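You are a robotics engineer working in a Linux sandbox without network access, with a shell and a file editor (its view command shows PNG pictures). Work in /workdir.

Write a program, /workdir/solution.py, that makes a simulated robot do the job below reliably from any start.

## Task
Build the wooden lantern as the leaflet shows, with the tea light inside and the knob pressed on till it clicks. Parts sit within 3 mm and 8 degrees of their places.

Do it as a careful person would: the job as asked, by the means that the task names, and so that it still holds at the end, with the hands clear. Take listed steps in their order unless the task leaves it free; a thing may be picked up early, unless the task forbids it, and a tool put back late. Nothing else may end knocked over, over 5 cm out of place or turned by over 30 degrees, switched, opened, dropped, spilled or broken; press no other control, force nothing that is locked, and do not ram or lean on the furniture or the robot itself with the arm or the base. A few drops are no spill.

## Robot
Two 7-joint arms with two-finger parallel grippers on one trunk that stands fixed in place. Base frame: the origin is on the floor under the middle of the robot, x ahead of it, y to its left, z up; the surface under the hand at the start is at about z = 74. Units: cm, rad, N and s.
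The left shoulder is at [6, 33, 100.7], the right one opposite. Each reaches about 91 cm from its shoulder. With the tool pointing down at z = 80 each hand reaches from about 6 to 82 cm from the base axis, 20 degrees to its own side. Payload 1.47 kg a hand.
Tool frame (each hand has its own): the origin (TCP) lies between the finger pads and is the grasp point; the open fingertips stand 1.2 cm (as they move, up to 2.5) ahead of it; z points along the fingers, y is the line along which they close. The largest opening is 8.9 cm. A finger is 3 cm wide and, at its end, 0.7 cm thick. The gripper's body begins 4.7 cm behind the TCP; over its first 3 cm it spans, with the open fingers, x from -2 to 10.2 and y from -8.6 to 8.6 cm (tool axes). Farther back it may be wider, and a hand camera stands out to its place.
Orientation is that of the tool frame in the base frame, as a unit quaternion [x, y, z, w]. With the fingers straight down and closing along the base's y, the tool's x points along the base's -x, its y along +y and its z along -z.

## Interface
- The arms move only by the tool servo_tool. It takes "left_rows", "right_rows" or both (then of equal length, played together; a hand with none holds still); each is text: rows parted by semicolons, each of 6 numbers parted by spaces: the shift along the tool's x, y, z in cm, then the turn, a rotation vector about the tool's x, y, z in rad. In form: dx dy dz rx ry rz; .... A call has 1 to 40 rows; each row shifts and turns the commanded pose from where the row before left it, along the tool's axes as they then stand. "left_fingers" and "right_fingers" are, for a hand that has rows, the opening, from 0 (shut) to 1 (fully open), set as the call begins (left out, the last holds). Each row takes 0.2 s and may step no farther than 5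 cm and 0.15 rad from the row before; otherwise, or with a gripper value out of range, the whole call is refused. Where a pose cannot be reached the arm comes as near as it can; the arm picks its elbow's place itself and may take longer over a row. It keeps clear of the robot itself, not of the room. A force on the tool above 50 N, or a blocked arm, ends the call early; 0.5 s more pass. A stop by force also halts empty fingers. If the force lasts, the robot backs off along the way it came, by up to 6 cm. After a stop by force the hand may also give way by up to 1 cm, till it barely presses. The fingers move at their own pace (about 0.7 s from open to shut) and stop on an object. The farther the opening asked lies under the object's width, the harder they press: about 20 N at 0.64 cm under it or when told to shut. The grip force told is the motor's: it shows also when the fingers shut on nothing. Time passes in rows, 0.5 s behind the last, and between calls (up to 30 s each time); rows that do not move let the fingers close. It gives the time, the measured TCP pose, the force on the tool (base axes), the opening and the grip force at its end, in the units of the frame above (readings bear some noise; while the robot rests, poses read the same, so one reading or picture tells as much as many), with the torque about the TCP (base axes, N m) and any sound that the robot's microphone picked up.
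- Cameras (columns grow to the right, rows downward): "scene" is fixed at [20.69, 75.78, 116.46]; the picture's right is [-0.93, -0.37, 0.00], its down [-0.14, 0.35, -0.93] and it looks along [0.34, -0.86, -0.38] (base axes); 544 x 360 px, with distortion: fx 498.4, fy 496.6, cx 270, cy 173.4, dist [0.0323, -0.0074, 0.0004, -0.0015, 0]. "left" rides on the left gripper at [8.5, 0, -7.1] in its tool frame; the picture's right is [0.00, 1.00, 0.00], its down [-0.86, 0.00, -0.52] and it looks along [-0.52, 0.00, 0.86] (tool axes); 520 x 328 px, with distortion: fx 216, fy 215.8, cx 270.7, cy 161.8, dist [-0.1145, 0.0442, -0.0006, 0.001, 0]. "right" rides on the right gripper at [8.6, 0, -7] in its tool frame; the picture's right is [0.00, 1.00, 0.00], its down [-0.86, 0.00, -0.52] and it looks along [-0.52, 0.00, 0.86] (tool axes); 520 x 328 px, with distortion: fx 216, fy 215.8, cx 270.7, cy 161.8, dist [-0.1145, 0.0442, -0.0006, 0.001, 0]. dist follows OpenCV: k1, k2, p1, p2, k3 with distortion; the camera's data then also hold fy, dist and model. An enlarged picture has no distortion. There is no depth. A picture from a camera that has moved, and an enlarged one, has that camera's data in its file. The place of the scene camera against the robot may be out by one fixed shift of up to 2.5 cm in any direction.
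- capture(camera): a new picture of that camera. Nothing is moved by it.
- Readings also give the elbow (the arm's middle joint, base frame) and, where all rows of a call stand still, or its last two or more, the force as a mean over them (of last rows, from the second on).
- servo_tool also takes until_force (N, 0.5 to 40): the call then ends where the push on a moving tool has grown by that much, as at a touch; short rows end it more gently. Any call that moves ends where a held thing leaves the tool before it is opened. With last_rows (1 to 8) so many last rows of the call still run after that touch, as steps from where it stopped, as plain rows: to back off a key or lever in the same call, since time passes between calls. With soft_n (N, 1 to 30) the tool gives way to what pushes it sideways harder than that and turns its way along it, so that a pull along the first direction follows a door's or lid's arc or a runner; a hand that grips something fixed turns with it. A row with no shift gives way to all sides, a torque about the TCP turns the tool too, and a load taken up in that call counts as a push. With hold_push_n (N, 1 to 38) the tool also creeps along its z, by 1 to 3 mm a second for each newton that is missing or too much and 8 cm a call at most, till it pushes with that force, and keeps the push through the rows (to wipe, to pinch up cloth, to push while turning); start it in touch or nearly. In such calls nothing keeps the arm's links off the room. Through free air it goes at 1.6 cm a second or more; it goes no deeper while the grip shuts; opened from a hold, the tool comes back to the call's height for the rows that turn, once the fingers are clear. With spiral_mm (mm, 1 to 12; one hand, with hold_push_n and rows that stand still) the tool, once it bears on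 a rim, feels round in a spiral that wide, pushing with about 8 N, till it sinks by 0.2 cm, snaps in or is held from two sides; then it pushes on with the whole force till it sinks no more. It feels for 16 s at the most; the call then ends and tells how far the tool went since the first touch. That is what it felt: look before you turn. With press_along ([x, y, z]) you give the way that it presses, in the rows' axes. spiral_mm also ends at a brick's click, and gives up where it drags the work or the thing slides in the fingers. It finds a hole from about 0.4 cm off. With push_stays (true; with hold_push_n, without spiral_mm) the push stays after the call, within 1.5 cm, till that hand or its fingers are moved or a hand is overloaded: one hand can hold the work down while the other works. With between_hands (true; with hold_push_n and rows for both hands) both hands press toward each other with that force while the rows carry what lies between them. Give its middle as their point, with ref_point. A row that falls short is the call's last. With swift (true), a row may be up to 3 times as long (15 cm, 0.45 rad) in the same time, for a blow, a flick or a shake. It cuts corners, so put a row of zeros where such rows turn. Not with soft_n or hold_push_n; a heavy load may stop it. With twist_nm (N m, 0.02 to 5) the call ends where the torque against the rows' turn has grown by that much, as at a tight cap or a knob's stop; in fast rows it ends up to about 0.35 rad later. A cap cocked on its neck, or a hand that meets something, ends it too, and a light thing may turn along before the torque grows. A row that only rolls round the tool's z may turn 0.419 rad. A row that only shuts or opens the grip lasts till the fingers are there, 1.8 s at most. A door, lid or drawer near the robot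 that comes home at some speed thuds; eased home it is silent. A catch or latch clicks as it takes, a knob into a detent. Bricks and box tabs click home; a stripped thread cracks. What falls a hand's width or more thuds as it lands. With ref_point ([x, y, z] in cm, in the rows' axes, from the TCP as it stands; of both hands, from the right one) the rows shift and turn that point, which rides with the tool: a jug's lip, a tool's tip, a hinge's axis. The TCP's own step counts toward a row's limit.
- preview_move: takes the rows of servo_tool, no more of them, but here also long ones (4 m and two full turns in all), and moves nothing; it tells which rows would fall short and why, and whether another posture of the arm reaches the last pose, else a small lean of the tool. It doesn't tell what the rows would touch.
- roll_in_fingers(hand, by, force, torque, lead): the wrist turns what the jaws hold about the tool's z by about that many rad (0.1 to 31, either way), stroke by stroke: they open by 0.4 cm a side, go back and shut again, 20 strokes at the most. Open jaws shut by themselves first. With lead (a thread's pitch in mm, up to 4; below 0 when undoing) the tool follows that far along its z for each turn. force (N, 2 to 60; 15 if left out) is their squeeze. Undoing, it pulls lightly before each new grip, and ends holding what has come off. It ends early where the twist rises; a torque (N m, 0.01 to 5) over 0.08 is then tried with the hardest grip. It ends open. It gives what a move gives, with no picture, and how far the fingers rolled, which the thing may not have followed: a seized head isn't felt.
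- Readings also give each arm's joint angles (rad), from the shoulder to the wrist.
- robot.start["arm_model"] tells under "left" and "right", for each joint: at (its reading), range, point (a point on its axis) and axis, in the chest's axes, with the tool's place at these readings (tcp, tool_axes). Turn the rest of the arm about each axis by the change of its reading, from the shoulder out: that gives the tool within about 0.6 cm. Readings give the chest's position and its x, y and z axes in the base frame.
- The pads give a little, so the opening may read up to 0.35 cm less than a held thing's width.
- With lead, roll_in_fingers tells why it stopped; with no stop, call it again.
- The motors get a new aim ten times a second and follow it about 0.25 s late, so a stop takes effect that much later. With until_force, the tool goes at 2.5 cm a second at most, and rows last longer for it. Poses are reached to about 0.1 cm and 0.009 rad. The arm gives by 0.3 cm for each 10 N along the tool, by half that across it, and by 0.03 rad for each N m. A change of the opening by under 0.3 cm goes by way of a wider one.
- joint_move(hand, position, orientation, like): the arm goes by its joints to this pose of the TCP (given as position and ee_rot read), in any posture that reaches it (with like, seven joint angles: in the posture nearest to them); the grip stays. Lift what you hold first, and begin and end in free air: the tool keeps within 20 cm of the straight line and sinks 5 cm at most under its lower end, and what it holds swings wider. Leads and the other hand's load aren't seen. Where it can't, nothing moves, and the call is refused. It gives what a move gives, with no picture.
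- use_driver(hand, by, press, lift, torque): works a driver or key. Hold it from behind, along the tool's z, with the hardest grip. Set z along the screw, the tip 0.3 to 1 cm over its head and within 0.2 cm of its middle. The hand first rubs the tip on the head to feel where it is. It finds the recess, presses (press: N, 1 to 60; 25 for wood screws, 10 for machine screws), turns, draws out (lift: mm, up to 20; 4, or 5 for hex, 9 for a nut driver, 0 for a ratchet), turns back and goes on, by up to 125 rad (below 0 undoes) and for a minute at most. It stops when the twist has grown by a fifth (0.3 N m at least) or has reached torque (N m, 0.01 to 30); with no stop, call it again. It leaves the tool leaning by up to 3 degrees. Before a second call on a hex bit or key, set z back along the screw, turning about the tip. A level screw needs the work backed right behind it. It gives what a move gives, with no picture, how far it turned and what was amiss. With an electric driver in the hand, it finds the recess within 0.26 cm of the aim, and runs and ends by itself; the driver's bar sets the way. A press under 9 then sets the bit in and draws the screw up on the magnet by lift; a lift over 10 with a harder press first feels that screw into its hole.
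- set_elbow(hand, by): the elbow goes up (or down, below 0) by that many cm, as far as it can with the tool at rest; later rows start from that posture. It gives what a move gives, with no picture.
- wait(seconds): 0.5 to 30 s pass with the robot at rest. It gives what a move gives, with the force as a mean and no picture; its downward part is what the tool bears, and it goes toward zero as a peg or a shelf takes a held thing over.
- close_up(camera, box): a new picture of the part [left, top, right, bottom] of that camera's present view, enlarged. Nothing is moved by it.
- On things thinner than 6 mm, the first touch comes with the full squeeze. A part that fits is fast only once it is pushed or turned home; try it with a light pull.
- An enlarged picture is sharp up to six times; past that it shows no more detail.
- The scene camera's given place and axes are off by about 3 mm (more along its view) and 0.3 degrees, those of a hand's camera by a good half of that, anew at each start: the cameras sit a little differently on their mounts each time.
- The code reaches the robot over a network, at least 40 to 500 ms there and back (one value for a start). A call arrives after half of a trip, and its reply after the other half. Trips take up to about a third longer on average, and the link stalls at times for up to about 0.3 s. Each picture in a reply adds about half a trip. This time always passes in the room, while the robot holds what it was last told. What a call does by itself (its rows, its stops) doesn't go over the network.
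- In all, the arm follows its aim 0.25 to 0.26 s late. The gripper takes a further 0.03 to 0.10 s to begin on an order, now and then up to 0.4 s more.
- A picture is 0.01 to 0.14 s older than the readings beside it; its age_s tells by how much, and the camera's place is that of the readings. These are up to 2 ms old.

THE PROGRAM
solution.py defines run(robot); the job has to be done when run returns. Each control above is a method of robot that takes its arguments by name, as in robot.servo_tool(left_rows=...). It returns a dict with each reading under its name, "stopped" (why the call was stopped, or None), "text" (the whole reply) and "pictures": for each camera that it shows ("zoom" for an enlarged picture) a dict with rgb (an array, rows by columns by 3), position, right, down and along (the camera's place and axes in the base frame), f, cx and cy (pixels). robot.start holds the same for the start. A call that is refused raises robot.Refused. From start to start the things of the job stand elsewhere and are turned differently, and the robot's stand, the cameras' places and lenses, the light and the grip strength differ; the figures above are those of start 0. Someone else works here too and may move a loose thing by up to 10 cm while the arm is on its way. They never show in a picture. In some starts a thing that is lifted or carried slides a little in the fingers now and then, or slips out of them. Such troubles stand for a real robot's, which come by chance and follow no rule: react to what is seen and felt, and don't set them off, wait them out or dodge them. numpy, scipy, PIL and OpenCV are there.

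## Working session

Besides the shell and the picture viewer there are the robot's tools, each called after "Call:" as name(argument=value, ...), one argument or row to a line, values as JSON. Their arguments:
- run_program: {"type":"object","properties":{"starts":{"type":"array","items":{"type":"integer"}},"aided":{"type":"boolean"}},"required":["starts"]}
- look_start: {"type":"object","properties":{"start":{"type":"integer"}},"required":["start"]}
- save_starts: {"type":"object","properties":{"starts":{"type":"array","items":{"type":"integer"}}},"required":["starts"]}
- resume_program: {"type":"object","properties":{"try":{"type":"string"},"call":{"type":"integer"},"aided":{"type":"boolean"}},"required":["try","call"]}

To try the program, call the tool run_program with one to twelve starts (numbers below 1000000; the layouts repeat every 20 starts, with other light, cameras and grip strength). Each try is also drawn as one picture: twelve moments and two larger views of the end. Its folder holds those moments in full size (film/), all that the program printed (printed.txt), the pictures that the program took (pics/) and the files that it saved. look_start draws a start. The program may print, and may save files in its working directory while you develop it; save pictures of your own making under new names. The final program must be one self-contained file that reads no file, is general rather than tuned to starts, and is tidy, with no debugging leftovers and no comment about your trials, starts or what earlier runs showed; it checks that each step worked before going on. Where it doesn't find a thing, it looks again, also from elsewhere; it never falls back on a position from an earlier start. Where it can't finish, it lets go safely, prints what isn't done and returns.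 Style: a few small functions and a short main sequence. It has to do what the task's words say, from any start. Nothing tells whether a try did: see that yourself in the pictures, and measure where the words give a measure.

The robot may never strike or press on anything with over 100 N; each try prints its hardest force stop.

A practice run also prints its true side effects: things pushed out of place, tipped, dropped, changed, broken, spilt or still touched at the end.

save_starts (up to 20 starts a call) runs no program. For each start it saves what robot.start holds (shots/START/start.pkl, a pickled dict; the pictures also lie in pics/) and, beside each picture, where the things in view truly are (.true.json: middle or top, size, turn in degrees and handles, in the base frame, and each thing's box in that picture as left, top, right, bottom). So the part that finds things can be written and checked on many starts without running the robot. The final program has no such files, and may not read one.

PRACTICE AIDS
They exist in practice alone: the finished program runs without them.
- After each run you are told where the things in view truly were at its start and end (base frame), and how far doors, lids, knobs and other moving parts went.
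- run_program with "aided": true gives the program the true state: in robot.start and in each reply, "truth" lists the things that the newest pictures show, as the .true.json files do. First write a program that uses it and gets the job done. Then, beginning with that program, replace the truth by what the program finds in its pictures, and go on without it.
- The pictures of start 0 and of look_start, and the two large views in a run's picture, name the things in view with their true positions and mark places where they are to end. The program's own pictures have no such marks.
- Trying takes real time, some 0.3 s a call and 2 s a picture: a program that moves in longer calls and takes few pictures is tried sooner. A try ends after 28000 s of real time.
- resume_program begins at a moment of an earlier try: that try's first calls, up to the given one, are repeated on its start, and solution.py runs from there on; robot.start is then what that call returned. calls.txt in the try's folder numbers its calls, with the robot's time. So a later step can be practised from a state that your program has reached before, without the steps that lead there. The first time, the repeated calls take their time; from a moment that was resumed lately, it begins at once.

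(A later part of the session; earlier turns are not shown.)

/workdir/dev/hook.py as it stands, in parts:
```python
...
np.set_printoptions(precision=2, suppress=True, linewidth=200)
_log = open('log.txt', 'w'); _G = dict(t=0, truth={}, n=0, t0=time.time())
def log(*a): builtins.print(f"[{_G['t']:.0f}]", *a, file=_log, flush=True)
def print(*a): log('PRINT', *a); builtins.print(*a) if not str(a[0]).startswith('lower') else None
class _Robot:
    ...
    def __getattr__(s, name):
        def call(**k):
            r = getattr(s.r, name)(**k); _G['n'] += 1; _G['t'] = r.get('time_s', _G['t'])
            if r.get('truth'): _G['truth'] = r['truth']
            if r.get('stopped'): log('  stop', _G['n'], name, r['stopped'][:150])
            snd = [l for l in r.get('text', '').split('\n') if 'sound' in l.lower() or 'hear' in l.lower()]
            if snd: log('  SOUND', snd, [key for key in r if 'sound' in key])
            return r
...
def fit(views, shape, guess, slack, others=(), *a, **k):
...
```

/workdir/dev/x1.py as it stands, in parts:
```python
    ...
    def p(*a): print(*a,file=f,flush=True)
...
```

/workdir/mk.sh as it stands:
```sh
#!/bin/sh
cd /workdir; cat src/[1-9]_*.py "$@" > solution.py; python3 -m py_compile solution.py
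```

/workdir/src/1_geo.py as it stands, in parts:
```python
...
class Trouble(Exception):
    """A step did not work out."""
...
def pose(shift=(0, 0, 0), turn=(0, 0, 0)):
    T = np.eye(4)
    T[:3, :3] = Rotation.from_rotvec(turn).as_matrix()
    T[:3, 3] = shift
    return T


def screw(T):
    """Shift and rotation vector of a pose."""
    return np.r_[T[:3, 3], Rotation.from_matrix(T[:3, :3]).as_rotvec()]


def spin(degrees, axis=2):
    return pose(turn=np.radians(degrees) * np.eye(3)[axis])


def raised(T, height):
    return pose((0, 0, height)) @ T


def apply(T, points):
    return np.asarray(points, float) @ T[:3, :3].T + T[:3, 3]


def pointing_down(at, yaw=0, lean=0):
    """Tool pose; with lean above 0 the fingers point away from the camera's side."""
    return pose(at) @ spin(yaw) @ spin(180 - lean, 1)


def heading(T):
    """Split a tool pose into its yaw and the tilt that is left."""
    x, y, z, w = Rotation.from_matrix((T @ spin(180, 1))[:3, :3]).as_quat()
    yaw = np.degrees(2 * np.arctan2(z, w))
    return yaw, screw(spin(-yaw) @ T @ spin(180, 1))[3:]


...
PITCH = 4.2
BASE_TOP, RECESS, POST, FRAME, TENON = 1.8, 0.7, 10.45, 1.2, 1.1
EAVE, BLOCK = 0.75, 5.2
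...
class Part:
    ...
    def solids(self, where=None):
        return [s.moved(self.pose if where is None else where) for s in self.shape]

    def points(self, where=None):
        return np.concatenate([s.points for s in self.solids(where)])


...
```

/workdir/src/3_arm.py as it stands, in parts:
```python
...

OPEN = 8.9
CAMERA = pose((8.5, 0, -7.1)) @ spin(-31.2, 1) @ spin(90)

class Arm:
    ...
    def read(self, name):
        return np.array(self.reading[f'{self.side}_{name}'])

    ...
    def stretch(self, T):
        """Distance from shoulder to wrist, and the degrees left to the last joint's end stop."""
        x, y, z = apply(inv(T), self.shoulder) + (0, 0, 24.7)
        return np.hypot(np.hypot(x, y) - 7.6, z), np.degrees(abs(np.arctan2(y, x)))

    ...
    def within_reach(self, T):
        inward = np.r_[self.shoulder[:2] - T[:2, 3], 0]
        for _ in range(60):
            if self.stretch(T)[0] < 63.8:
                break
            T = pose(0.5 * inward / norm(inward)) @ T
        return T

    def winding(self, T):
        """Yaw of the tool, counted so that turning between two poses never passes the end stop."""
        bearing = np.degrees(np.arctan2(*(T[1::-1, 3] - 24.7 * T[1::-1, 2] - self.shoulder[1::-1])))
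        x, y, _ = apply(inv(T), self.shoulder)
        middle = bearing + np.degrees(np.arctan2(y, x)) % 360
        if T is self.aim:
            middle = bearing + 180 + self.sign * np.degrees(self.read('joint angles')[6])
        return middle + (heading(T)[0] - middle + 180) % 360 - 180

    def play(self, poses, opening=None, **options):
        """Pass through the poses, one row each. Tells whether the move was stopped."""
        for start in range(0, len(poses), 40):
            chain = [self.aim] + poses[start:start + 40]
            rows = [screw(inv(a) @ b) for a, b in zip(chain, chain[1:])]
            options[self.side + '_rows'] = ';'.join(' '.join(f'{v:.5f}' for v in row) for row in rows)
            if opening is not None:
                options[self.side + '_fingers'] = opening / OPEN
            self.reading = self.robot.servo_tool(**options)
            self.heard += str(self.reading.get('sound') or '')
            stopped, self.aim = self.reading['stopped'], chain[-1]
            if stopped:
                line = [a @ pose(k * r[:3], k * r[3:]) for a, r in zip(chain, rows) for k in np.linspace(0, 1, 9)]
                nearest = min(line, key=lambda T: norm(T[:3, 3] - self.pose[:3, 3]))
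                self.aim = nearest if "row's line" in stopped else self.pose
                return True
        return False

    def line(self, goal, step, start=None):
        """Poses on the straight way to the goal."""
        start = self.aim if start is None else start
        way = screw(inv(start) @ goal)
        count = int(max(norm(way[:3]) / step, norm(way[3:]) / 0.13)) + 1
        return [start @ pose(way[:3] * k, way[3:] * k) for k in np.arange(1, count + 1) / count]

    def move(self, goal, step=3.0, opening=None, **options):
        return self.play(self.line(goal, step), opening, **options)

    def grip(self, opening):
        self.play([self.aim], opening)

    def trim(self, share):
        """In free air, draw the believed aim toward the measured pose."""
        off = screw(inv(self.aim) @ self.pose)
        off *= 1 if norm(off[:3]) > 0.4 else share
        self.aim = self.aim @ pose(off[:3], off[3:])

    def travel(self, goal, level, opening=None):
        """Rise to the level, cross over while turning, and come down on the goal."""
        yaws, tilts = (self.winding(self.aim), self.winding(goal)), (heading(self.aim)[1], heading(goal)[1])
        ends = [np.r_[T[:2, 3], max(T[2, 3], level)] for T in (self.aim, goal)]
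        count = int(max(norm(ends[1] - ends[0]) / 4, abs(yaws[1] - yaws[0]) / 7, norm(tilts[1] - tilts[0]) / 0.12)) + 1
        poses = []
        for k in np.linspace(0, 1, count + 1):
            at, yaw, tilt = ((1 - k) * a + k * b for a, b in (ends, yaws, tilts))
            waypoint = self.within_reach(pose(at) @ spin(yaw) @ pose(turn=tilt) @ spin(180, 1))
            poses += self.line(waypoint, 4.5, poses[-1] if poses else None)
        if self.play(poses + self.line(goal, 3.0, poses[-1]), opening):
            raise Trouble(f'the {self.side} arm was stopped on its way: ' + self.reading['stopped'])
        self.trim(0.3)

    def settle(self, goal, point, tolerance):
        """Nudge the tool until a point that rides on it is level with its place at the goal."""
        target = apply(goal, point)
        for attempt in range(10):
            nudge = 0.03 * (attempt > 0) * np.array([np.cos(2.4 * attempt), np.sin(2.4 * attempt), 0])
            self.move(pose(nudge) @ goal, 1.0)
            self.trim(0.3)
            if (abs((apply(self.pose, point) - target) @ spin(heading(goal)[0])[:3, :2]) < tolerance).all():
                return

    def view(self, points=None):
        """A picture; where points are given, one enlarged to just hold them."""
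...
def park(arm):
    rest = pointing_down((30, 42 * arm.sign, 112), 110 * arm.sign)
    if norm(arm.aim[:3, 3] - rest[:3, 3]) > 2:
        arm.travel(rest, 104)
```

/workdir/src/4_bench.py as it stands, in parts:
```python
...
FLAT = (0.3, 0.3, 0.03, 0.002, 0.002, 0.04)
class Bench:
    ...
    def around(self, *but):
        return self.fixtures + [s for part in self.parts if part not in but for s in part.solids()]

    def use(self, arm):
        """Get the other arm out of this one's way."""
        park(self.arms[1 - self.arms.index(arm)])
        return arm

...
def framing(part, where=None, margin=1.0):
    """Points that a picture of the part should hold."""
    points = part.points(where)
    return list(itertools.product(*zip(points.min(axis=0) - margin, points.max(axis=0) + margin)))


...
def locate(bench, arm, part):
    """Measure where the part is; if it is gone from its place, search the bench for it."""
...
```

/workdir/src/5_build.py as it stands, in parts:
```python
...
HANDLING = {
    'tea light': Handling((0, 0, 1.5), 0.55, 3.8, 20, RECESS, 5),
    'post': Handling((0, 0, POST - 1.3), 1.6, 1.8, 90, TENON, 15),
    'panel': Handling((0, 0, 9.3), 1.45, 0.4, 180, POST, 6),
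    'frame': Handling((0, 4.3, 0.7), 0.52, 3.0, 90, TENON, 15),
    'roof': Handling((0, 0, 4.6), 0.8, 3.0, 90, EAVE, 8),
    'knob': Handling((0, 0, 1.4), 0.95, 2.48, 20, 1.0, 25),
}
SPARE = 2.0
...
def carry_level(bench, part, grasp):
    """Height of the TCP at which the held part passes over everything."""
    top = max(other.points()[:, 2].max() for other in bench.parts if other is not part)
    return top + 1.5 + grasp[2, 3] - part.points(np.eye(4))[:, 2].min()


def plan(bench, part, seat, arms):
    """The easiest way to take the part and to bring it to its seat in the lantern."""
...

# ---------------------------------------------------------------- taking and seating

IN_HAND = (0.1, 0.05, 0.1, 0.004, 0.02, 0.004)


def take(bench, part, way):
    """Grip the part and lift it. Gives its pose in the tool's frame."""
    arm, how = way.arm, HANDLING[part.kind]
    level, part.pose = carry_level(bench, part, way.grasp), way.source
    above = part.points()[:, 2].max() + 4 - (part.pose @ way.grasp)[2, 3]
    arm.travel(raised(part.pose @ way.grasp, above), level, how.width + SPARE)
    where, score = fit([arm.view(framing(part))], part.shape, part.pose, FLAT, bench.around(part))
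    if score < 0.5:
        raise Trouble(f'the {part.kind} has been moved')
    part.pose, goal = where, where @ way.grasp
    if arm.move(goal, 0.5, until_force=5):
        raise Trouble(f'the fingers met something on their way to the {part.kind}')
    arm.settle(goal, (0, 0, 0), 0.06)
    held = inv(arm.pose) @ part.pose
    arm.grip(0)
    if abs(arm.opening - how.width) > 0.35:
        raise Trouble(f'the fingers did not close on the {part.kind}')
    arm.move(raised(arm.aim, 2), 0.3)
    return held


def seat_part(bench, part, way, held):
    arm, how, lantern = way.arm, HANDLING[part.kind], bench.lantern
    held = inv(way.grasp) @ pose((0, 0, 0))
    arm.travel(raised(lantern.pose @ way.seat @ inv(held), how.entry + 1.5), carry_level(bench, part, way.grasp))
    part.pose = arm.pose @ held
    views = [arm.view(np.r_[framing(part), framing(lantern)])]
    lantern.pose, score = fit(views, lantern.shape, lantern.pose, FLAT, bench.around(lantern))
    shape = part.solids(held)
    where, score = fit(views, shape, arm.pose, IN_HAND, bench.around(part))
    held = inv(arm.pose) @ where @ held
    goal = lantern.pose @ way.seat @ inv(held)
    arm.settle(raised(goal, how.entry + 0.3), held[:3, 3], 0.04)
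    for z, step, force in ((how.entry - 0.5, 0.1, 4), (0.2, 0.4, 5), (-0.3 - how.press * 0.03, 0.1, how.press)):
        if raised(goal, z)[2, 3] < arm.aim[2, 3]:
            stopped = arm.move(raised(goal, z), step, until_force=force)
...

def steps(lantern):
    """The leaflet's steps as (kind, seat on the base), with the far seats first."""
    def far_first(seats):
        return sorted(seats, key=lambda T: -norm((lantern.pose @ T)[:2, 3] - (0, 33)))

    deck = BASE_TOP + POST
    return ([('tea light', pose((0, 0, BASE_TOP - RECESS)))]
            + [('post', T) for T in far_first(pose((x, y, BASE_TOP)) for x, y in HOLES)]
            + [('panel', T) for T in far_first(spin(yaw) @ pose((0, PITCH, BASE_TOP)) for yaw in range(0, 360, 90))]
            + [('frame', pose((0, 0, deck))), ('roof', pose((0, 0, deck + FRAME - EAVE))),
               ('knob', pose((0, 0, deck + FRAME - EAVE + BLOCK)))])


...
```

```bash
cd /workdir && cut -c1-260 runs/010_start8/log.txt; ls runs/010_start8/pics
```

```text
time_s: 149.7
left_position: [29.72, 41.75, 112.03]
left_ee_rot: [0.82, -0.573, 0.003, 0.0]
left_wrist_force: [0.1, 0.0, -0.1]
left_mean force: [-0.11, -0.09, -0.04]
left_ft_torque: [0.0, -0.01, 0.01]
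left_gripper_width: 8.89
left_grip_force: 0.0
left_joint angles: [1.201, -1.237, -0.583, 2.135, -0.642, 2.079, -0.585]
left_elbow: [-1.06, 58.46, 114.33]
right_position: [47.7, 11.69, 93.64]
right_ee_rot: [0.996, 0.021, 0.083, -0.013]
right_wrist_force: [0.1, 0.3, 0.8]
right_mean force: [0.19, -0.13, -0.05]
right_ft_torque: [-0.01, 0.01, -0.02]
right_gripper_width: 0.02
right_grip_force: 22.7
right_joint angles: [3.06, -1.129, -1.55, 1.548, -1.292, 1.557, 1.435]
right_elbow: [32.94, -30.04, 113.38]
right joints allow a turn about the tool's z of: [1.571, -4.363]
chest position: [-0.01, 0.01, 100.7]
chest axes: [[1.0, 0.0, 0.0], [0.0, 1.0, 0.0], [0.0, 0.0, 1.0]]
['stopped', 'text', 'time_s', 'left_position', 'left_ee_rot', 'left_wrist_force', 'left_mean force', 'left_ft_torque', 'left_gripper_width', 'left_grip_force', 'left_joint angles', 'left_elbow', 'right_position', 'right_ee_rot', 'right_wrist_force', 'right_mea
[[-3.05433, 3.05433], [-2.02458, 2.05949], [-3.05433, 3.05433], [-0.05236, 3.15905], [-3.05433, 3.05433], [-1.65806, 3.10669], [-3.05433, 3.05433]]
start 149.7 [47.7  11.69 93.64] 182 [ 3.06 -1.13 -1.55  1.55 -1.29  1.56  1.44] [ 32.94 -30.04 113.38] 0.02 None
up 152.3 [47.87 11.57 94.85] 182 [ 3.06 -1.03 -1.62  1.53 -1.19  1.5   1.4 ] [ 31.42 -29.63 115.53] 4.01 None
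reset 156.1 [ 47.73  11.67 111.62] 182 [ 0.55  0.45  0.47  1.09 -0.32  1.53  0.93] [ 19.21 -21.93 125.08] 4.01 None
time_s: 156.1
left_position: [29.72, 41.74, 112.03]
left_ee_rot: [0.82, -0.573, 0.003, 0.0]
left_wrist_force: [0.0, -0.1, -0.6]
left_ft_torque: [-0.01, -0.03, 0.03]
left_gripper_width: 8.89
left_grip_force: 0.1
left_joint angles: [1.201, -1.237, -0.583, 2.135, -0.642, 2.079, -0.585]
left_elbow: [-0.58, 58.32, 114.28]
right_position: [47.73, 11.67, 111.62]
right_ee_rot: [0.996, 0.019, 0.082, -0.012]
right_wrist_force: [-0.2, -0.2, 1.3]
right_ft_torque: [0.02, 0.01, 0.02]
right_gripper_width: 4.01
right_grip_force: 0.1
right_joint angles: [0.552, 0.449, 0.473, 1.093, -0.318, 1.527, 0.929]
right_elbow: [19.21, -21.93, 125.08]
chest position: [0.0, 0.01, 100.7]
chest axes: [[1.0, 0.0, 0.0], [0.0, 1.0, 0.0], [0.0, 0.0, 1.0]]
still 157.0 [ 47.71  11.67 111.65] 182 [ 0.55  0.45  0.47  1.09 -0.32  1.52  0.93] [ 19.1  -22.05 124.88] 4.01 None
270 160.7 [ 45.12 -20.08 100.11] -90 [ 0.07 -0.22  0.23  2.17  0.05  1.19 -1.3 ] [  4.09 -31.66 130.18] 4.01 None
270 163.0 [ 60.04  -4.64 100.18] 270 [ 0.26  0.5   0.32  1.29 -0.15  1.38 -1.  ] [ 23.41 -26.85 124.11] 4.01 None
180 166.8 [ 44.81 -20.39  99.77] 180 [ 0.13 -0.23  0.17  2.19  0.04  1.17  0.28] [  4.27 -32.31 130.33] 4.01 None
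180 169.2 [ 60.4   -4.99 100.01] 180 [ 0.3   0.51  0.26  1.27 -0.12  1.38  0.54] [ 23.39 -26.36 124.08] 4.01 None
90 173.0 [ 44.76 -19.95  99.96] 90 [ 0.2  -0.23  0.12  2.19  0.03  1.18  1.87] [  4.65 -32.79 130.56] 4.01 None
90 175.3 [60.01 -4.95 99.72] 90 [ 0.34  0.49  0.2   1.31 -0.1   1.36  2.1 ] [ 22.81 -26.04 124.28] 4.01 None
180 179.0 [ 44.88 -19.93 100.13] 180 [ 0.13 -0.22  0.17  2.17  0.04  1.19  0.29] [  4.7  -32.53 130.38] 4.01 None
180 181.4 [ 59.77  -5.02 100.09] 180 [ 0.29  0.48  0.26  1.32 -0.12  1.36  0.55] [ 23.03 -26.68 124.39] 4.01 None
270 185.1 [ 44.79 -20.17 100.04] -90 [ 0.07 -0.23  0.24  2.18  0.05  1.19 -1.3 ] [  4.43 -31.92 130.25] 4.01 None
270 187.4 [60.1  -4.99 99.98] 270 [ 0.22  0.51  0.37  1.29 -0.19  1.38 -0.99] [ 23.35 -27.21 123.89] 4.01 None
180 191.2 [ 44.76 -19.96  99.97] 180 [ 0.08 -0.23  0.23  2.19  0.06  1.18  0.28] [  4.24 -32.06 130.27] 4.01 None
180 193.4 [59.83 -4.76 99.92] 180 [ 0.26  0.49  0.32  1.31 -0.15  1.36  0.57] [ 23.06 -27.09 124.11] 4.01 None
elbow 194.5 [59.83 -4.82 99.94] 180 [ 0.26  0.49  0.32  1.31 -0.15  1.36  0.57] [ 23.06 -27.09 124.11] 4.01 None
reset 195.8 [59.93 -4.93 99.98] 180 [ 0.47  0.48  0.01  1.3  -0.    1.36  0.48] [ 22.25 -24.72 124.32] 4.01 None
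time_s: 195.8
left_position: [29.71, 41.75, 112.03]
left_ee_rot: [0.82, -0.573, 0.003, 0.0]
left_wrist_force: [0.6, 0.4, 0.6]
left_ft_torque: [0.0, -0.03, -0.05]
left_gripper_width: 8.89
left_grip_force: 0.1
left_joint angles: [1.197, -1.234, -0.583, 2.135, -0.641, 2.077, -0.586]
left_elbow: [-0.99, 58.53, 114.66]
right_position: [59.93, -4.93, 99.98]
right_ee_rot: [1.0, 0.001, -0.002, -0.001]
right_wrist_force: [0.4, 0.3, -0.9]
right_ft_torque: [-0.01, -0.04, 0.0]
right_gripper_width: 4.01
right_grip_force: 0.0
right_joint angles: [0.473, 0.478, 0.009, 1.304, -0.002, 1.361, 0.478]
right_elbow: [22.25, -24.72, 124.32]
chest position: [-0.01, 0.01, 100.7]
chest axes: [[1.0, 0.0, 0.0], [0.0, 1.0, 0.0], [0.0, 0.0, 1.0]]
still 196.7 [59.92 -4.92 99.97] 180 [ 0.47  0.48  0.01  1.3  -0.    1.36  0.48] [ 22.05 -24.54 124.28] 4.01 None
095_right.json
095_right.png
```

```bash
cd /workdir && python3 - <<'E'
s=open('src/3_arm.py').read()
a=s.index("    def winding("); b=s.index("    def play(")
s=s[:a]+'''    def bearings(self, T):
        """Direction of the wrist from the shoulder, and the last joint's angle with the elbow up."""
        x, y, _ = apply(inv(T), self.shoulder)
        return np.arctan2(*(apply(T, WRIST) - self.shoulder)[1::-1]), np.arctan2(-y, -x)

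    def winding(self, T):
        """Yaw of the tool, counted so that turning between two poses never passes the end stop."""
        bearing, roll = self.bearings(T)
        middle = 180 + np.degrees(bearing + (self.sign * self.read('joint angles')[6] if T is self.aim else roll))
        return middle + (heading(T)[0] - middle + 180) % 360 - 180

'''+s[b:]
s=s.replace("apply(inv(T), self.shoulder) + (0, 0, 24.7)","apply(inv(T), self.shoulder) - WRIST")
s=s.replace("OPEN = 8.9\n","OPEN, WRIST = 8.9, (0, 0, -24.7)\n")
s=s.replace("self.reading.get('sound')","self.reading.get('heard')")
a=s.index("    def travel("); b=s.index("    def settle(")
s=s[:a]+'''    def glide(self, poses, opening=None):
        """Move through free air."""
        if self.play(poses, opening):
            raise Trouble(f'the {self.side} arm was stopped on its way: ' + self.reading['stopped'])

    def lags(self):
        off = screw(inv(self.aim) @ self.pose)
        return norm(off[:3]) > 0.9 or norm(off[3:]) > 0.05

    def swing(self, goal):
        """Go to a pose high above the bench by the joints, and end with the elbow up."""
        bearing, roll = self.bearings(goal)
        try:
            self.reading = self.robot.joint_move(
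                hand=self.side, position=goal[:3, 3].tolist(),
                orientation=Rotation.from_matrix(goal[:3, :3]).as_quat().tolist(),
                like=[float(-self.sign * bearing), 0, 0, 1.7, 0, 1.2, float(self.sign * roll)])
        except self.robot.Refused:
            return False
        self.aim = self.pose
        return not self.reading['stopped']

    def rise(self, level):
        if self.aim[2, 3] < level:
            self.glide(self.line(self.within_reach(raised(self.aim, level - self.aim[2, 3])), 3.0))

    def travel(self, goal, level, opening=None):
        """Rise to the level, cross over while turning, and come down on the goal."""
        yaws, tilts = (self.winding(self.aim), self.winding(goal)), (heading(self.aim)[1], heading(goal)[1])
        ends = [np.r_[T[:2, 3], max(T[2, 3], level)] for T in (self.aim, goal)]
        count = int(max(norm(ends[1] - ends[0]) / 4, abs(yaws[1] - yaws[0]) / 7, norm(tilts[1] - tilts[0]) / 0.12)) + 1
        poses = []
        for k in np.linspace(0, 1, count + 1):
            at, yaw, tilt = ((1 - k) * a + k * b for a, b in (ends, yaws, tilts))
            waypoint = self.within_reach(pose(at) @ spin(yaw) @ pose(turn=tilt) @ spin(180, 1))
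            poses += self.line(waypoint, 4.5, poses[-1] if poses else None)
        self.glide(poses, opening)
        if abs(self.read('joint angles')[2]) > 0.75 or self.lags():
            self.rise(level + 6)
            self.swing(self.aim)
            self.glide(self.line(poses[-1], 3.0))
        if norm(goal - self.aim) > 0.01:
            self.glide(self.line(goal, 3.0))
        if self.lags():
            self.aim = self.pose
            raise Trouble(f'the {self.side} arm does not get to where it should')
        self.trim(0.3)

'''+s[b:]
s=s.replace('''        off = screw(inv(self.aim) @ self.pose)
        off *= 1 if norm(off[:3]) > 0.4 else share
''','''        off = share * screw(inv(self.aim) @ self.pose)
''')
s=s.replace('''    rest = pointing_down((30, 42 * arm.sign, 112), 110 * arm.sign)
    if norm(arm.aim[:3, 3] - rest[:3, 3]) > 2:
        arm.travel(rest, 104)
''','''    rest = pointing_down((34, 40 * arm.sign, 110), 150 * arm.sign)
    if norm(arm.aim[:3, 3] - rest[:3, 3]) > 2:
        arm.rise(105)
        if not arm.swing(rest):
            arm.travel(rest, 105)
''')
open('src/3_arm.py','w').write(s)
s=open('src/1_geo.py').read()
s=s.replace("= 1.8, 0.7, 10.45","= 1.8, 0.6, 10.45")
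open('src/1_geo.py','w').write(s)

s=open('src/5_build.py').read()
a=s.index("# ---------------------------------------------------------------- taking and seating"); b=s.index("def steps(")
s=s[:a]+'''# ---------------------------------------------------------------- taking and seating

IN_HAND = (0.15, 0.1, 0.15, 0.004, 0.03, 0.004)
NUDGES = [(0, 0), (0, 0), (0, 0.08), (0, -0.08), (0.13, 0), (-0.13, 0), (0, 0.16), (0, -0.16), (0.25, 0), (-0.25, 0)]


def take(bench, part, way):
    """Grip the part and lift it."""
    arm, how = way.arm, HANDLING[part.kind]
    level, part.pose = carry_level(bench, part, way.grasp), way.source
    above = part.points()[:, 2].max() + 4 - (part.pose @ way.grasp)[2, 3]
    arm.travel(raised(part.pose @ way.grasp, above), level, how.width + SPARE)
    where, score = fit([arm.view(framing(part))], part.shape, part.pose, FLAT, bench.around(part))
    if score < 0.5:
        raise Trouble(f'the {part.kind} has been moved')
    part.pose, goal = where, where @ way.grasp
    if arm.move(goal, 0.5, until_force=5):
        raise Trouble(f'the fingers met something on their way to the {part.kind}')
    arm.settle(goal, (0, 0, 0), 0.08)
    arm.grip(0)
    if abs(arm.opening - how.width) > 0.35:
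        raise Trouble(f'the fingers did not close on the {part.kind}')
    arm.glide(arm.line(raised(arm.aim, 2), 0.3))


def take_aim(bench, arm, part, held):
    """Measure the held part and the lantern in one picture. Gives the part's pose in the tool's frame."""
    lantern, part.pose = bench.lantern, arm.pose @ held
    views = [arm.view(np.r_[framing(part), framing(lantern)])]
    where, score = fit(views, part.solids(held), arm.pose, IN_HAND, bench.around(part))
    if score < 0.45:
        raise Trouble(f'the {part.kind} is not in the fingers as it was')
    part.pose = where @ held
    where, score = fit(views, lantern.shape, lantern.pose, FLAT, bench.around(lantern))
    if score < 0.5:
        raise Trouble('the lantern has been moved')
    lantern.pose = where
    return inv(arm.pose) @ part.pose


def enter(bench, part, way):
    """Feel the held part into the mouth of its seat. Gives the tool's pose for the part being home."""
    arm, how, held = way.arm, HANDLING[part.kind], inv(way.grasp)
    for x, y in NUDGES:
        hover = raised(bench.lantern.pose @ way.seat @ inv(held), how.entry + 1.2)
        arm.travel(hover, hover[2, 3] if norm(hover - arm.aim) < 4 else carry_level(bench, part, way.grasp))
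        held = take_aim(bench, arm, part, held)
        goal = bench.lantern.pose @ way.seat @ pose((x, y, 0)) @ inv(held)
        arm.settle(raised(goal, how.entry + 0.25), held[:3, 3], 0.04)
        arm.move(raised(goal, max(how.entry - 0.9, 0)), 0.1, until_force=5)
        print('lower', part.kind, 'enter', (arm.pose - goal)[:3, 3].round(2), arm.read('wrist_force'), arm.heard)
        if arm.pose[2, 3] - goal[2, 3] < how.entry - 0.35:
            return goal
    raise Trouble(f'the {part.kind} does not go into its seat')


def press_home(arm, part, goal):
    """Push the held part down until it bears on its seat; the knob, until it clicks."""
    how, arm.heard = HANDLING[part.kind], ''
    for _ in range(4):
        if arm.aim[2, 3] - goal[2, 3] > 0.5:
            arm.move(raised(goal, 0.3), 0.4, until_force=8)
    for depth in np.arange(0.4, 3, 0.3):
        arm.move(raised(goal, -depth), 0.12, until_force=35)
        print('lower', part.kind, depth, (arm.pose - goal)[:3, 3].round(2), arm.read('wrist_force'), arm.heard)
        if arm.reading['stopped'] or arm.read('wrist_force')[2] > how.press or 'snap' in arm.heard:
            break
    home = arm.pose[2, 3] - goal[2, 3] < 0.35
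    arm.move(raised(goal, arm.pose[2, 3] - goal[2, 3]), 0.3)
    return home and (part.kind != 'knob' or 'snap' in arm.heard)


def let_go(arm):
    arm.grip(min(arm.opening + 1.2, OPEN))
    arm.glide(arm.line(raised(arm.aim, 6), 1.0))


def is_seated(bench, arm, part, seat):
    home = bench.lantern.pose @ seat
    where, score = fit([arm.view(framing(part, home))], part.shape, home, SEATED, bench.around(part))
    return score > 0.55 and norm((where - home)[:3, 3]) < 0.3


SEATED = (0.1, 0.1, 0.1, 0.005, 0.005, 0.02)


def install(bench, kind, seat):
    """Bring a part of that kind to its seat, and make sure that it is there."""
    part = min((p for p in bench.parts if p.kind == kind), key=lambda p: p.pose[0, 3])
    for _ in range(4):
        way = plan(bench, part, seat, bench.arms)
        try:
            locate(bench, way.arm, part)
            way = plan(bench, part, seat, bench.arms)
            bench.use(way.arm)
            take(bench, part, way)
        except Trouble as trouble:
            print('Trying again:', trouble)
            let_go(way.arm)
            continue
        home = press_home(way.arm, part, enter(bench, part, way))
        let_go(way.arm)
        part.pose = bench.lantern.pose @ way.seat
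        if not (is_seated(bench, way.arm, part, way.seat) and home):
            print('NOT SEATED', kind, home)
        bench.parts.remove(part)
        bench.lantern.shape += part.solids(way.seat)
        return
    raise Trouble(f'the {kind} could not be put in')


'''+s[b:]
s=s.replace("RECESS, 5)","RECESS, 2)").replace("TENON, 15)","TENON, 7)").replace("POST, 6)","POST, 3)").replace("EAVE, 8)","EAVE, 4)").replace("1.0, 25)","1.0, 32)")
open('src/5_build.py','w').write(s)

s=open('dev/hook.py').read()
s=s.replace('''            snd = [''','''            h = k.get('hand') or ('left' if 'left_rows' in k else 'right' if 'right_rows' in k else None)
            if h: builtins.print(_G['n'], _G['t'], name[:5], h[0], sys._getframe(2).f_code.co_name, sys._getframe(3).f_code.co_name, r[h + '_position'], 'F', r[h + '_wrist_force'], 'w', r[h + '_gripper_width'], r[h + '_grip_force'], 'q', np.array(r[h + '_joint angles']), 'e', np.array(r[h + '_elbow']).round(), file=_trace, flush=True)
            snd = [''').replace("_log = open","_trace = open('trace.txt', 'w'); _log = open").replace("if 'sound' in key]","if 'hear' in key]")
s=s.replace('''            r = getattr(s.r, name)(**k); _G''','''            try: r = getattr(s.r, name)(**k)
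            except s.Refused as e: log('  REFUSED', name, str(e)[:300]); raise
            _G''')
open('dev/hook.py','w').write(s)
E
./mk.sh dev/hook.py
```

```text
(no output)
```

Call:
run_program(
  starts=[0,1,2,3,5,6,8,11],
  aided=true,
)

```text
start 0: the program ran to its end; ended at 198 s after 120 calls; force stops 0; side effects: none; picture: runs/011_start0/film.png
truly, at the start (base frame, cm): battery tea light middle [35.0, 17.1, 76.8], turned 10.0 degrees; lantern post middle [42.5, 33.0, 81.3], turned -90.0 degrees; lantern post middle [47.5, 33.0, 81.3], turned -90.0 degrees; lantern post middle [52.5, 33.0, 81.3], turned -90.0 degrees; lantern post middle [57.5, 33.0, 81.3], turned -90.0 degrees; lantern panel middle [44.0, 21.0, 80.1], turned -90.0 degrees; lantern panel middle [48.0, 21.0, 80.1], turned -90.0 degrees; lantern panel middle [52.0, 21.0, 80.1], turned -90.0 degrees; lantern panel middle [56.0, 21.0, 80.1], turned -90.0 degrees; lantern frame middle [53.5, -12.5, 75.5], turned -86.0 degrees; lantern roof middle [35.5, -22.9, 78.0], turned 57.0 degrees; lantern knob middle [62.7, 1.5, 75.3], turned -126.0 degrees; lantern base middle [50.0, 3.5, 75.8], turned -90.0 degrees; lantern project board middle [46.0, 3.5, 75.1], turned -90.0 degrees; lantern leaflet middle [79.7, 4.5, 87.3], turned -89.0 degrees
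truly, at the end (base frame, cm): battery tea light middle [49.9, 3.7, 78.0], turned 5.0 degrees; lantern post middle [54.1, -0.5, 81.9], turned -90.0 degrees; lantern post middle [50.2, 18.4, 77.2], turned 163.0 degrees; lantern post middle [52.5, 33.0, 81.3], turned -90.0 degrees; lantern post middle [57.5, 33.0, 81.3], turned -90.0 degrees; lantern panel middle [44.0, 21.0, 80.1], turned -90.0 degrees; lantern panel middle [48.0, 21.0, 80.1], turned -90.0 degrees; lantern panel middle [52.0, 21.0, 80.1], turned -90.0 degrees; lantern panel middle [56.0, 21.0, 80.1], turned -90.0 degrees; lantern frame middle [53.5, -12.5, 75.5], turned -86.0 degrees; lantern roof middle [35.5, -22.9, 78.0], turned 57.0 degrees; lantern knob middle [62.7, 1.5, 75.3], turned -126.0 degrees; lantern base middle [49.9, 3.6, 75.8], turned -90.0 degrees; lantern project board middle [46.0, 3.5, 75.1], turned -90.0 degrees; lantern leaflet middle [79.7, 4.5, 87.3], turned -89.0 degrees
^^^^
  File "solution.py", line 463, in glide
    raise Trouble(f'the {self.side} arm was stopped on its way: ' + self.reading['stopped'])
<run_path>.Trouble: the left arm was stopped on its way: stopped in row 10 (left hand): the held thing left the tool; the commanded pose is now the measured one

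start 1: the program ran to its end; ended at 646 s after 422 calls; force stops 0; side effects: none; picture: runs/011_start1/film.png
truly, at the start (base frame, cm): battery tea light middle [40.6, 16.4, 76.8], turned 54.0 degrees; lantern post middle [47.5, 28.0, 81.3], turned -90.0 degrees; lantern post middle [52.5, 28.0, 81.3], turned -90.0 degrees; lantern post middle [57.5, 28.0, 81.3], turned -90.0 degrees; lantern post middle [62.5, 28.0, 81.3], turned -90.0 degrees; lantern panel middle [49.0, 16.0, 80.1], turned -90.0 degrees; lantern panel middle [53.0, 16.0, 80.1], turned -90.0 degrees; lantern panel middle [57.0, 16.0, 80.1], turned -90.0 degrees; lantern panel middle [61.0, 16.0, 80.1], turned -90.0 degrees; lantern frame middle [58.5, -17.5, 75.5], turned -86.0 degrees; lantern roof middle [45.8, -38.4, 77.9], turned -63.0 degrees; lantern knob middle [38.1, -23.1, 76.2], turned -88.0 degrees; lantern base middle [55.0, -1.5, 75.8], turned -90.0 degrees; lantern project board middle [51.0, -1.5, 75.1], turned -90.0 degrees
truly, at the end (base frame, cm): battery tea light middle [55.0, -1.3, 78.0], turned 37.0 degrees; lantern post middle [59.2, -5.5, 81.9], turned -91.0 degrees; lantern post middle [59.3, 2.8, 81.9], turned -91.0 degrees; lantern post middle [50.7, -5.5, 81.9], turned -91.0 degrees; lantern post middle [50.9, 3.0, 81.9], turned -92.0 degrees; lantern panel middle [59.2, -1.4, 81.9], turned -91.0 degrees; lantern panel middle [55.0, -5.5, 81.9], turned -1.0 degrees; lantern panel middle [55.1, 2.9, 81.9], turned -1.0 degrees; lantern panel middle [50.8, -1.3, 81.9], turned -91.0 degrees; lantern frame middle [55.0, -1.3, 87.8], turned -91.0 degrees; lantern roof middle [55.0, -1.2, 90.7], turned -90.0 degrees; lantern knob middle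 [55.0, -1.2, 94.1], turned -68.0 degrees
Trying again: the frame has been moved

start 2: the program ran to its end; ended at 168 s after 84 calls; force stops 0; side effects: none; picture: runs/011_start2/film.png
truly, at the start (base frame, cm): battery tea light middle [28.2, -26.5, 76.8], turned 161.0 degrees; lantern post middle [37.5, 18.0, 81.3], turned -90.0 degrees; lantern post middle [42.5, 18.0, 81.3], turned -90.0 degrees; lantern post middle [47.5, 18.0, 81.3], turned -90.0 degrees; lantern post middle [52.5, 18.0, 81.3], turned -90.0 degrees; lantern panel middle [39.0, 6.0, 80.1], turned -90.0 degrees; lantern panel middle [43.0, 6.0, 80.1], turned -90.0 degrees; lantern panel middle [47.0, 6.0, 80.1], turned -90.0 degrees; lantern panel middle [51.0, 6.0, 80.1], turned -90.0 degrees; lantern frame middle [48.5, -27.5, 75.5], turned -86.0 degrees; lantern roof middle [44.2, -54.0, 77.1], turned -63.0 degrees; lantern knob middle [49.5, -38.9, 76.2], turned 100.0 degrees; lantern base middle [45.0, -11.5, 75.8], turned -90.0 degrees; lantern project board middle [41.0, -11.5, 75.1], turned -90.0 degrees; lantern leaflet middle [68.7, -3.9, 87.3], turned -88.0 degrees
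truly, at the end (base frame, cm): battery tea light middle [28.2, -26.5, 76.8], turned 161.0 degrees; lantern post middle [37.5, 18.0, 81.3], turned -90.0 degrees; lantern post middle [42.5, 18.0, 81.3], turned -90.0 degrees; lantern post middle [47.5, 18.0, 81.3], turned -90.0 degrees; lantern post middle [52.5, 18.0, 81.3], turned -90.0 degrees; lantern panel middle [39.0, 6.0, 80.1], turned -90.0 degrees; lantern panel middle [43.0, 6.0, 80.1], turned -90.0 degrees; lantern panel middle [47.0, 6.0, 80.1], turned -90.0 degrees; lantern panel middle [51.0, 6.0, 80.1], turned -90.0 degrees; lantern frame middle [48.5, -27.5, 75.5], turned -86.0 degrees; lantern roof middle [44.2, -54.0, 77.1], turned -63.0 degrees; lantern knob middle [49.5, -38.9, 76.2], turned 100.0 degrees; lantern base middle [45.0, -11.5, 75.8], turned -90.0 degrees; lantern project board middle [41.0, -11.5, 75.1], turned -90.0 degrees
Trying again: the left arm does not get to where it should
Trying again: the left arm does not get to where it should
Trying again: the left arm does not get to where it should
Trying again: the left arm does not get to where it should
_run(_Robot(robot))
         ~~~~^^^^^^^^^^^^^^^
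  File "solution.py", line 892, in run
    install(bench, kind, seat)
    ~~~~~~~^^^^^^^^^^^^^^^^^^^
  File "solution.py", line 872, in install
    raise Trouble(f'the {kind} could not be put in')
<run_path>.Trouble: the tea light could not be put in

start 3: the program ran to its end; ended at 672 s after 397 calls; force stops 0; side effects: none; picture: runs/011_start3/film.png
truly, at the start (base frame, cm): battery tea light middle [43.1, 16.7, 76.8], turned 110.0 degrees; lantern post middle [47.5, 28.0, 81.3], turned -90.0 degrees; lantern post middle [52.5, 28.0, 81.3], turned -90.0 degrees; lantern post middle [57.5, 28.0, 81.3], turned -90.0 degrees; lantern post middle [62.5, 28.0, 81.3], turned -90.0 degrees; lantern panel middle [49.0, 16.0, 80.1], turned -90.0 degrees; lantern panel middle [53.0, 16.0, 80.1], turned -90.0 degrees; lantern panel middle [57.0, 16.0, 80.1], turned -90.0 degrees; lantern panel middle [61.0, 16.0, 80.1], turned -90.0 degrees; lantern frame middle [44.2, -16.9, 75.5], turned 26.0 degrees; lantern roof middle [50.0, -34.8, 78.0], turned -43.0 degrees; lantern knob middle [62.0, -43.8, 75.3], turned 96.0 degrees; lantern base middle [55.0, -1.5, 75.8], turned -90.0 degrees; lantern project board middle [51.0, -1.5, 75.1], turned -90.0 degrees
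truly, at the end (base frame, cm): battery tea light middle [55.1, -1.7, 78.0], turned -27.0 degrees; lantern post middle [59.4, -5.8, 81.9], turned -89.0 degrees; lantern post middle [59.3, 2.6, 81.9], turned -89.0 degrees; lantern post middle [51.0, -5.9, 81.9], turned -89.0 degrees; lantern post middle [50.9, 2.5, 81.9], turned -89.0 degrees; lantern panel middle [59.4, -1.7, 81.9], turned -89.0 degrees; lantern panel middle [55.2, -5.9, 81.9], turned 1.0 degrees; lantern panel middle [55.1, 2.5, 81.9], turned 1.0 degrees; lantern panel middle [50.9, -1.8, 81.9], turned -90.0 degrees; lantern frame middle [55.1, -1.6, 87.8], turned 1.0 degrees; lantern roof middle [55.2, -1.6, 90.7], turned 1.0 degrees; lantern knob middle [55.2, -1.6, 94.1], turned 151.0 degrees

start 5: the program ran to its end; ended at 757 s after 436 calls; force stops 0; side effects: none; picture: runs/011_start5/film.png
truly, at the start (base frame, cm): battery tea light middle [54.8, 5.7, 76.8], turned -107.0 degrees; lantern post middle [37.5, 28.0, 81.3], turned -90.0 degrees; lantern post middle [42.5, 28.0, 81.3], turned -90.0 degrees; lantern post middle [47.5, 28.0, 81.3], turned -90.0 degrees; lantern post middle [52.5, 28.0, 81.3], turned -90.0 degrees; lantern panel middle [39.0, 16.0, 80.1], turned -90.0 degrees; lantern panel middle [43.0, 16.0, 80.1], turned -90.0 degrees; lantern panel middle [47.0, 16.0, 80.1], turned -90.0 degrees; lantern panel middle [51.0, 16.0, 80.1], turned -90.0 degrees; lantern frame middle [29.8, -9.5, 75.5], turned -44.0 degrees; lantern roof middle [33.3, -33.8, 78.0], turned 17.0 degrees; lantern knob middle [54.8, -34.3, 76.2], turned 48.0 degrees; lantern base middle [45.0, -1.5, 75.8], turned -90.0 degrees; lantern project board middle [41.0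, -1.5, 75.1], turned -90.0 degrees; blue sock middle [64.9, 44.5, 74.4], its own corners (two of the hem, then the upper outer ends) [[50.8, 48.3, 74.5], [64.1, 38.0, 74.5], [80.1, 45.2, 74.6], [77.4, 50.3, 74.7]], the middle of its top edge [62.0, 45.0, 74.1], 100% lying open; blue sock middle [64.9, 54.0, 74.4], its own corners (two of the hem, then the upper outer ends) [[50.8, 57.8, 74.5], [64.1, 47.5, 74.5], [80.1, 54.7, 74.6], [77.4, 59.8, 74.7]], the middle of its top edge [62.0, 54.5, 74.1], 100% lying open
truly, at the end (base frame, cm): battery tea light middle [45.3, -1.3, 78.0], turned -86.0 degrees; lantern post middle [49.5, -5.5, 81.9], turned -90.0 degrees; lantern post middle [49.5, 2.9, 81.9], turned -90.0 degrees; lantern post middle [41.1, -5.5, 81.9], turned 177.0 degrees; lantern post middle [41.1, 2.9, 81.9], turned -90.0 degrees; lantern panel middle [49.5, -1.3, 81.9], turned -90.0 degrees; lantern panel middle [45.4, -5.5, 81.9], turned -180.0 degrees; lantern panel middle [45.4, 2.9, 81.9], turned 179.0 degrees; lantern panel middle [41.1, -1.2, 81.9], turned -90.0 degrees; lantern frame middle [45.3, -1.2, 87.8], turned -90.0 degrees; lantern roof middle [45.3, -1.2, 90.7], turned 0.0 degrees; lantern knob middle [45.3, -1.2, 94.1], turned 107.0 degrees

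start 6: the program ran to its end; ended at 725 s after 433 calls; force stops 0; side effects: none; picture: runs/011_start6/film.png
truly, at the start (base frame, cm): battery tea light middle [55.4, 2.3, 76.8], turned -167.0 degrees; lantern post middle [57.5, 23.0, 81.3], turned -90.0 degrees; lantern post middle [62.5, 23.0, 81.3], turned -90.0 degrees; lantern post middle [67.5, 23.0, 81.3], turned -90.0 degrees; lantern post middle [72.5, 23.0, 81.3], turned -90.0 degrees; lantern panel middle [59.0, 11.0, 80.1], turned -90.0 degrees; lantern panel middle [63.0, 11.0, 80.1], turned -90.0 degrees; lantern panel middle [67.0, 11.0, 80.1], turned -90.0 degrees; lantern panel middle [71.0, 11.0, 80.1], turned -90.0 degrees; lantern frame middle [66.7, -20.8, 75.5], turned -75.0 degrees; lantern roof middle [60.3, -42.2, 78.0], turned -147.0 degrees; lantern knob middle [51.1, -27.5, 76.2], turned 18.0 degrees; lantern project board middle [61.0, -6.5, 75.1], turned -90.0 degrees; lantern base middle [65.0, -6.5, 75.8], turned -90.0 degrees
truly, at the end (base frame, cm): battery tea light middle [64.9, -6.6, 78.0], turned -41.0 degrees; lantern post middle [69.0, -10.7, 81.9], turned -90.0 degrees; lantern post middle [69.1, -2.3, 81.9], turned -90.0 degrees; lantern post middle [60.6, -10.7, 81.9], turned -90.0 degrees; lantern post middle [60.7, -2.3, 81.9], turned -90.0 degrees; lantern panel middle [69.0, -6.5, 81.9], turned -90.0 degrees; lantern panel middle [64.8, -10.7, 81.9], turned 0.0 degrees; lantern panel middle [64.9, -2.3, 81.9], turned -1.0 degrees; lantern panel middle [60.6, -6.4, 81.9], turned -90.0 degrees; lantern frame middle [64.9, -6.5, 87.8], turned -90.0 degrees; lantern roof middle [64.8, -6.5, 90.7], turned -180.0 degrees; lantern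 knob middle [64.8, -6.5, 94.1], turned 38.0 degrees
Trying again: the frame has been moved

start 8: the program ran to its end; ended at 483 s after 301 calls; force stops 0; side effects: none; picture: runs/011_start8/film.png
truly, at the start (base frame, cm): battery tea light middle [65.8, -16.7, 76.8], turned 56.0 degrees; lantern post middle [47.5, 13.0, 81.3], turned -90.0 degrees; lantern post middle [52.5, 13.0, 81.3], turned -90.0 degrees; lantern post middle [57.5, 13.0, 81.3], turned -90.0 degrees; lantern post middle [62.5, 13.0, 81.3], turned -90.0 degrees; lantern panel middle [49.0, 1.0, 80.1], turned -90.0 degrees; lantern panel middle [53.0, 1.0, 80.1], turned -90.0 degrees; lantern panel middle [57.0, 1.0, 80.1], turned -90.0 degrees; lantern panel middle [61.0, 1.0, 80.1], turned -90.0 degrees; lantern frame middle [38.0, -19.1, 75.5], turned -85.0 degrees; lantern roof middle [52.9, -51.4, 78.0], turned 158.0 degrees; lantern knob middle [77.6, -51.0, 75.3], turned 36.0 degrees; lantern base middle [55.0, -16.5, 75.8], turned -90.0 degrees; lantern project board middle [51.0, -16.5, 75.1], turned -90.0 degrees
truly, at the end (base frame, cm): battery tea light middle [55.1, -16.3, 78.0], turned 60.0 degrees; lantern post middle [59.4, -20.5, 81.9], turned -88.0 degrees; lantern post middle [59.2, -12.1, 81.9], turned -88.0 degrees; lantern post middle [51.0, -20.7, 81.9], turned -88.0 degrees; lantern post middle [50.7, -12.3, 81.9], turned -179.0 degrees; lantern panel middle [59.3, -16.2, 81.9], turned -88.0 degrees; lantern panel middle [55.3, -20.6, 81.9], turned -179.0 degrees; lantern panel middle [64.3, -3.3, 78.5], turned 95.0 degrees; lantern panel middle [61.3, 1.1, 80.1], turned -90.0 degrees; lantern frame middle [38.0, -19.1, 75.5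], turned -85.0 degrees; lantern roof middle [52.9, -51.4, 78.0], turned 158.0 degrees; lantern knob middle [77.6, -51.0, 75.3], turned 36.0 degrees; lantern base middle [55.1, -16.4, 75.8], turned -88.0 degrees; lantern project board middle [51.0, -16.5, 75.1], turned -90.0 degrees; lantern leaflet middle [84.4, -21.7, 87.3], turned -90.0 degrees
^^
  File "solution.py", line 463, in glide
    raise Trouble(f'the {self.side} arm was stopped on its way: ' + self.reading['stopped'])
<run_path>.Trouble: the right arm was stopped on its way: stopped in row 16 (right hand): the held thing left the tool; the commanded pose is now the measured one

start 11: the program ran to its end; ended at 736 s after 394 calls; force stops 0; side effects: none; picture: runs/011_start11/film.png
truly, at the start (base frame, cm): battery tea light middle [55.2, -33.3, 76.8], turned -108.0 degrees; lantern post middle [52.5, 13.0, 81.3], turned -90.0 degrees; lantern post middle [57.5, 13.0, 81.3], turned -90.0 degrees; lantern post middle [62.5, 13.0, 81.3], turned -90.0 degrees; lantern post middle [67.5, 13.0, 81.3], turned -90.0 degrees; lantern panel middle [54.0, 1.0, 80.1], turned -90.0 degrees; lantern panel middle [58.0, 1.0, 80.1], turned -90.0 degrees; lantern panel middle [62.0, 1.0, 80.1], turned -90.0 degrees; lantern panel middle [66.0, 1.0, 80.1], turned -90.0 degrees; lantern frame middle [44.9, -4.4, 75.5], turned 100.0 degrees; lantern roof middle [66.1, -29.2, 78.0], turned -91.0 degrees; lantern knob middle [47.4, -46.9, 76.2], turned -101.0 degrees; lantern base middle [60.0, -16.5, 75.8], turned -90.0 degrees; lantern project board middle [56.0, -16.5, 75.1], turned -90.0 degrees; lantern leaflet middle [89.5, -21.6, 87.3], turned -107.0 degrees
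truly, at the end (base frame, cm): battery tea light middle [60.1, -16.6, 78.0], turned -75.0 degrees; lantern post middle [64.4, -20.7, 81.9], turned -90.0 degrees; lantern post middle [64.4, -12.2, 81.9], turned -89.0 degrees; lantern post middle [56.0, -20.7, 81.9], turned -92.0 degrees; lantern post middle [56.0, -12.3, 81.9], turned -89.0 degrees; lantern panel middle [64.4, -16.4, 81.9], turned -90.0 degrees; lantern panel middle [60.3, -20.7, 81.9], turned -180.0 degrees; lantern panel middle [60.2, -12.3, 81.9], turned -180.0 degrees; lantern panel middle [56.1, -16.5, 81.9], turned -89.0 degrees; lantern frame middle [60.2, -16.5, 87.8], turned 90.0 degrees; lantern roof middle [60.3, -16.5, 90.7], turned 0.0 degrees; lantern knob middle [60.3, -16.5, 94.1], turned -61.0 degrees
NOT SEATED panel False
```

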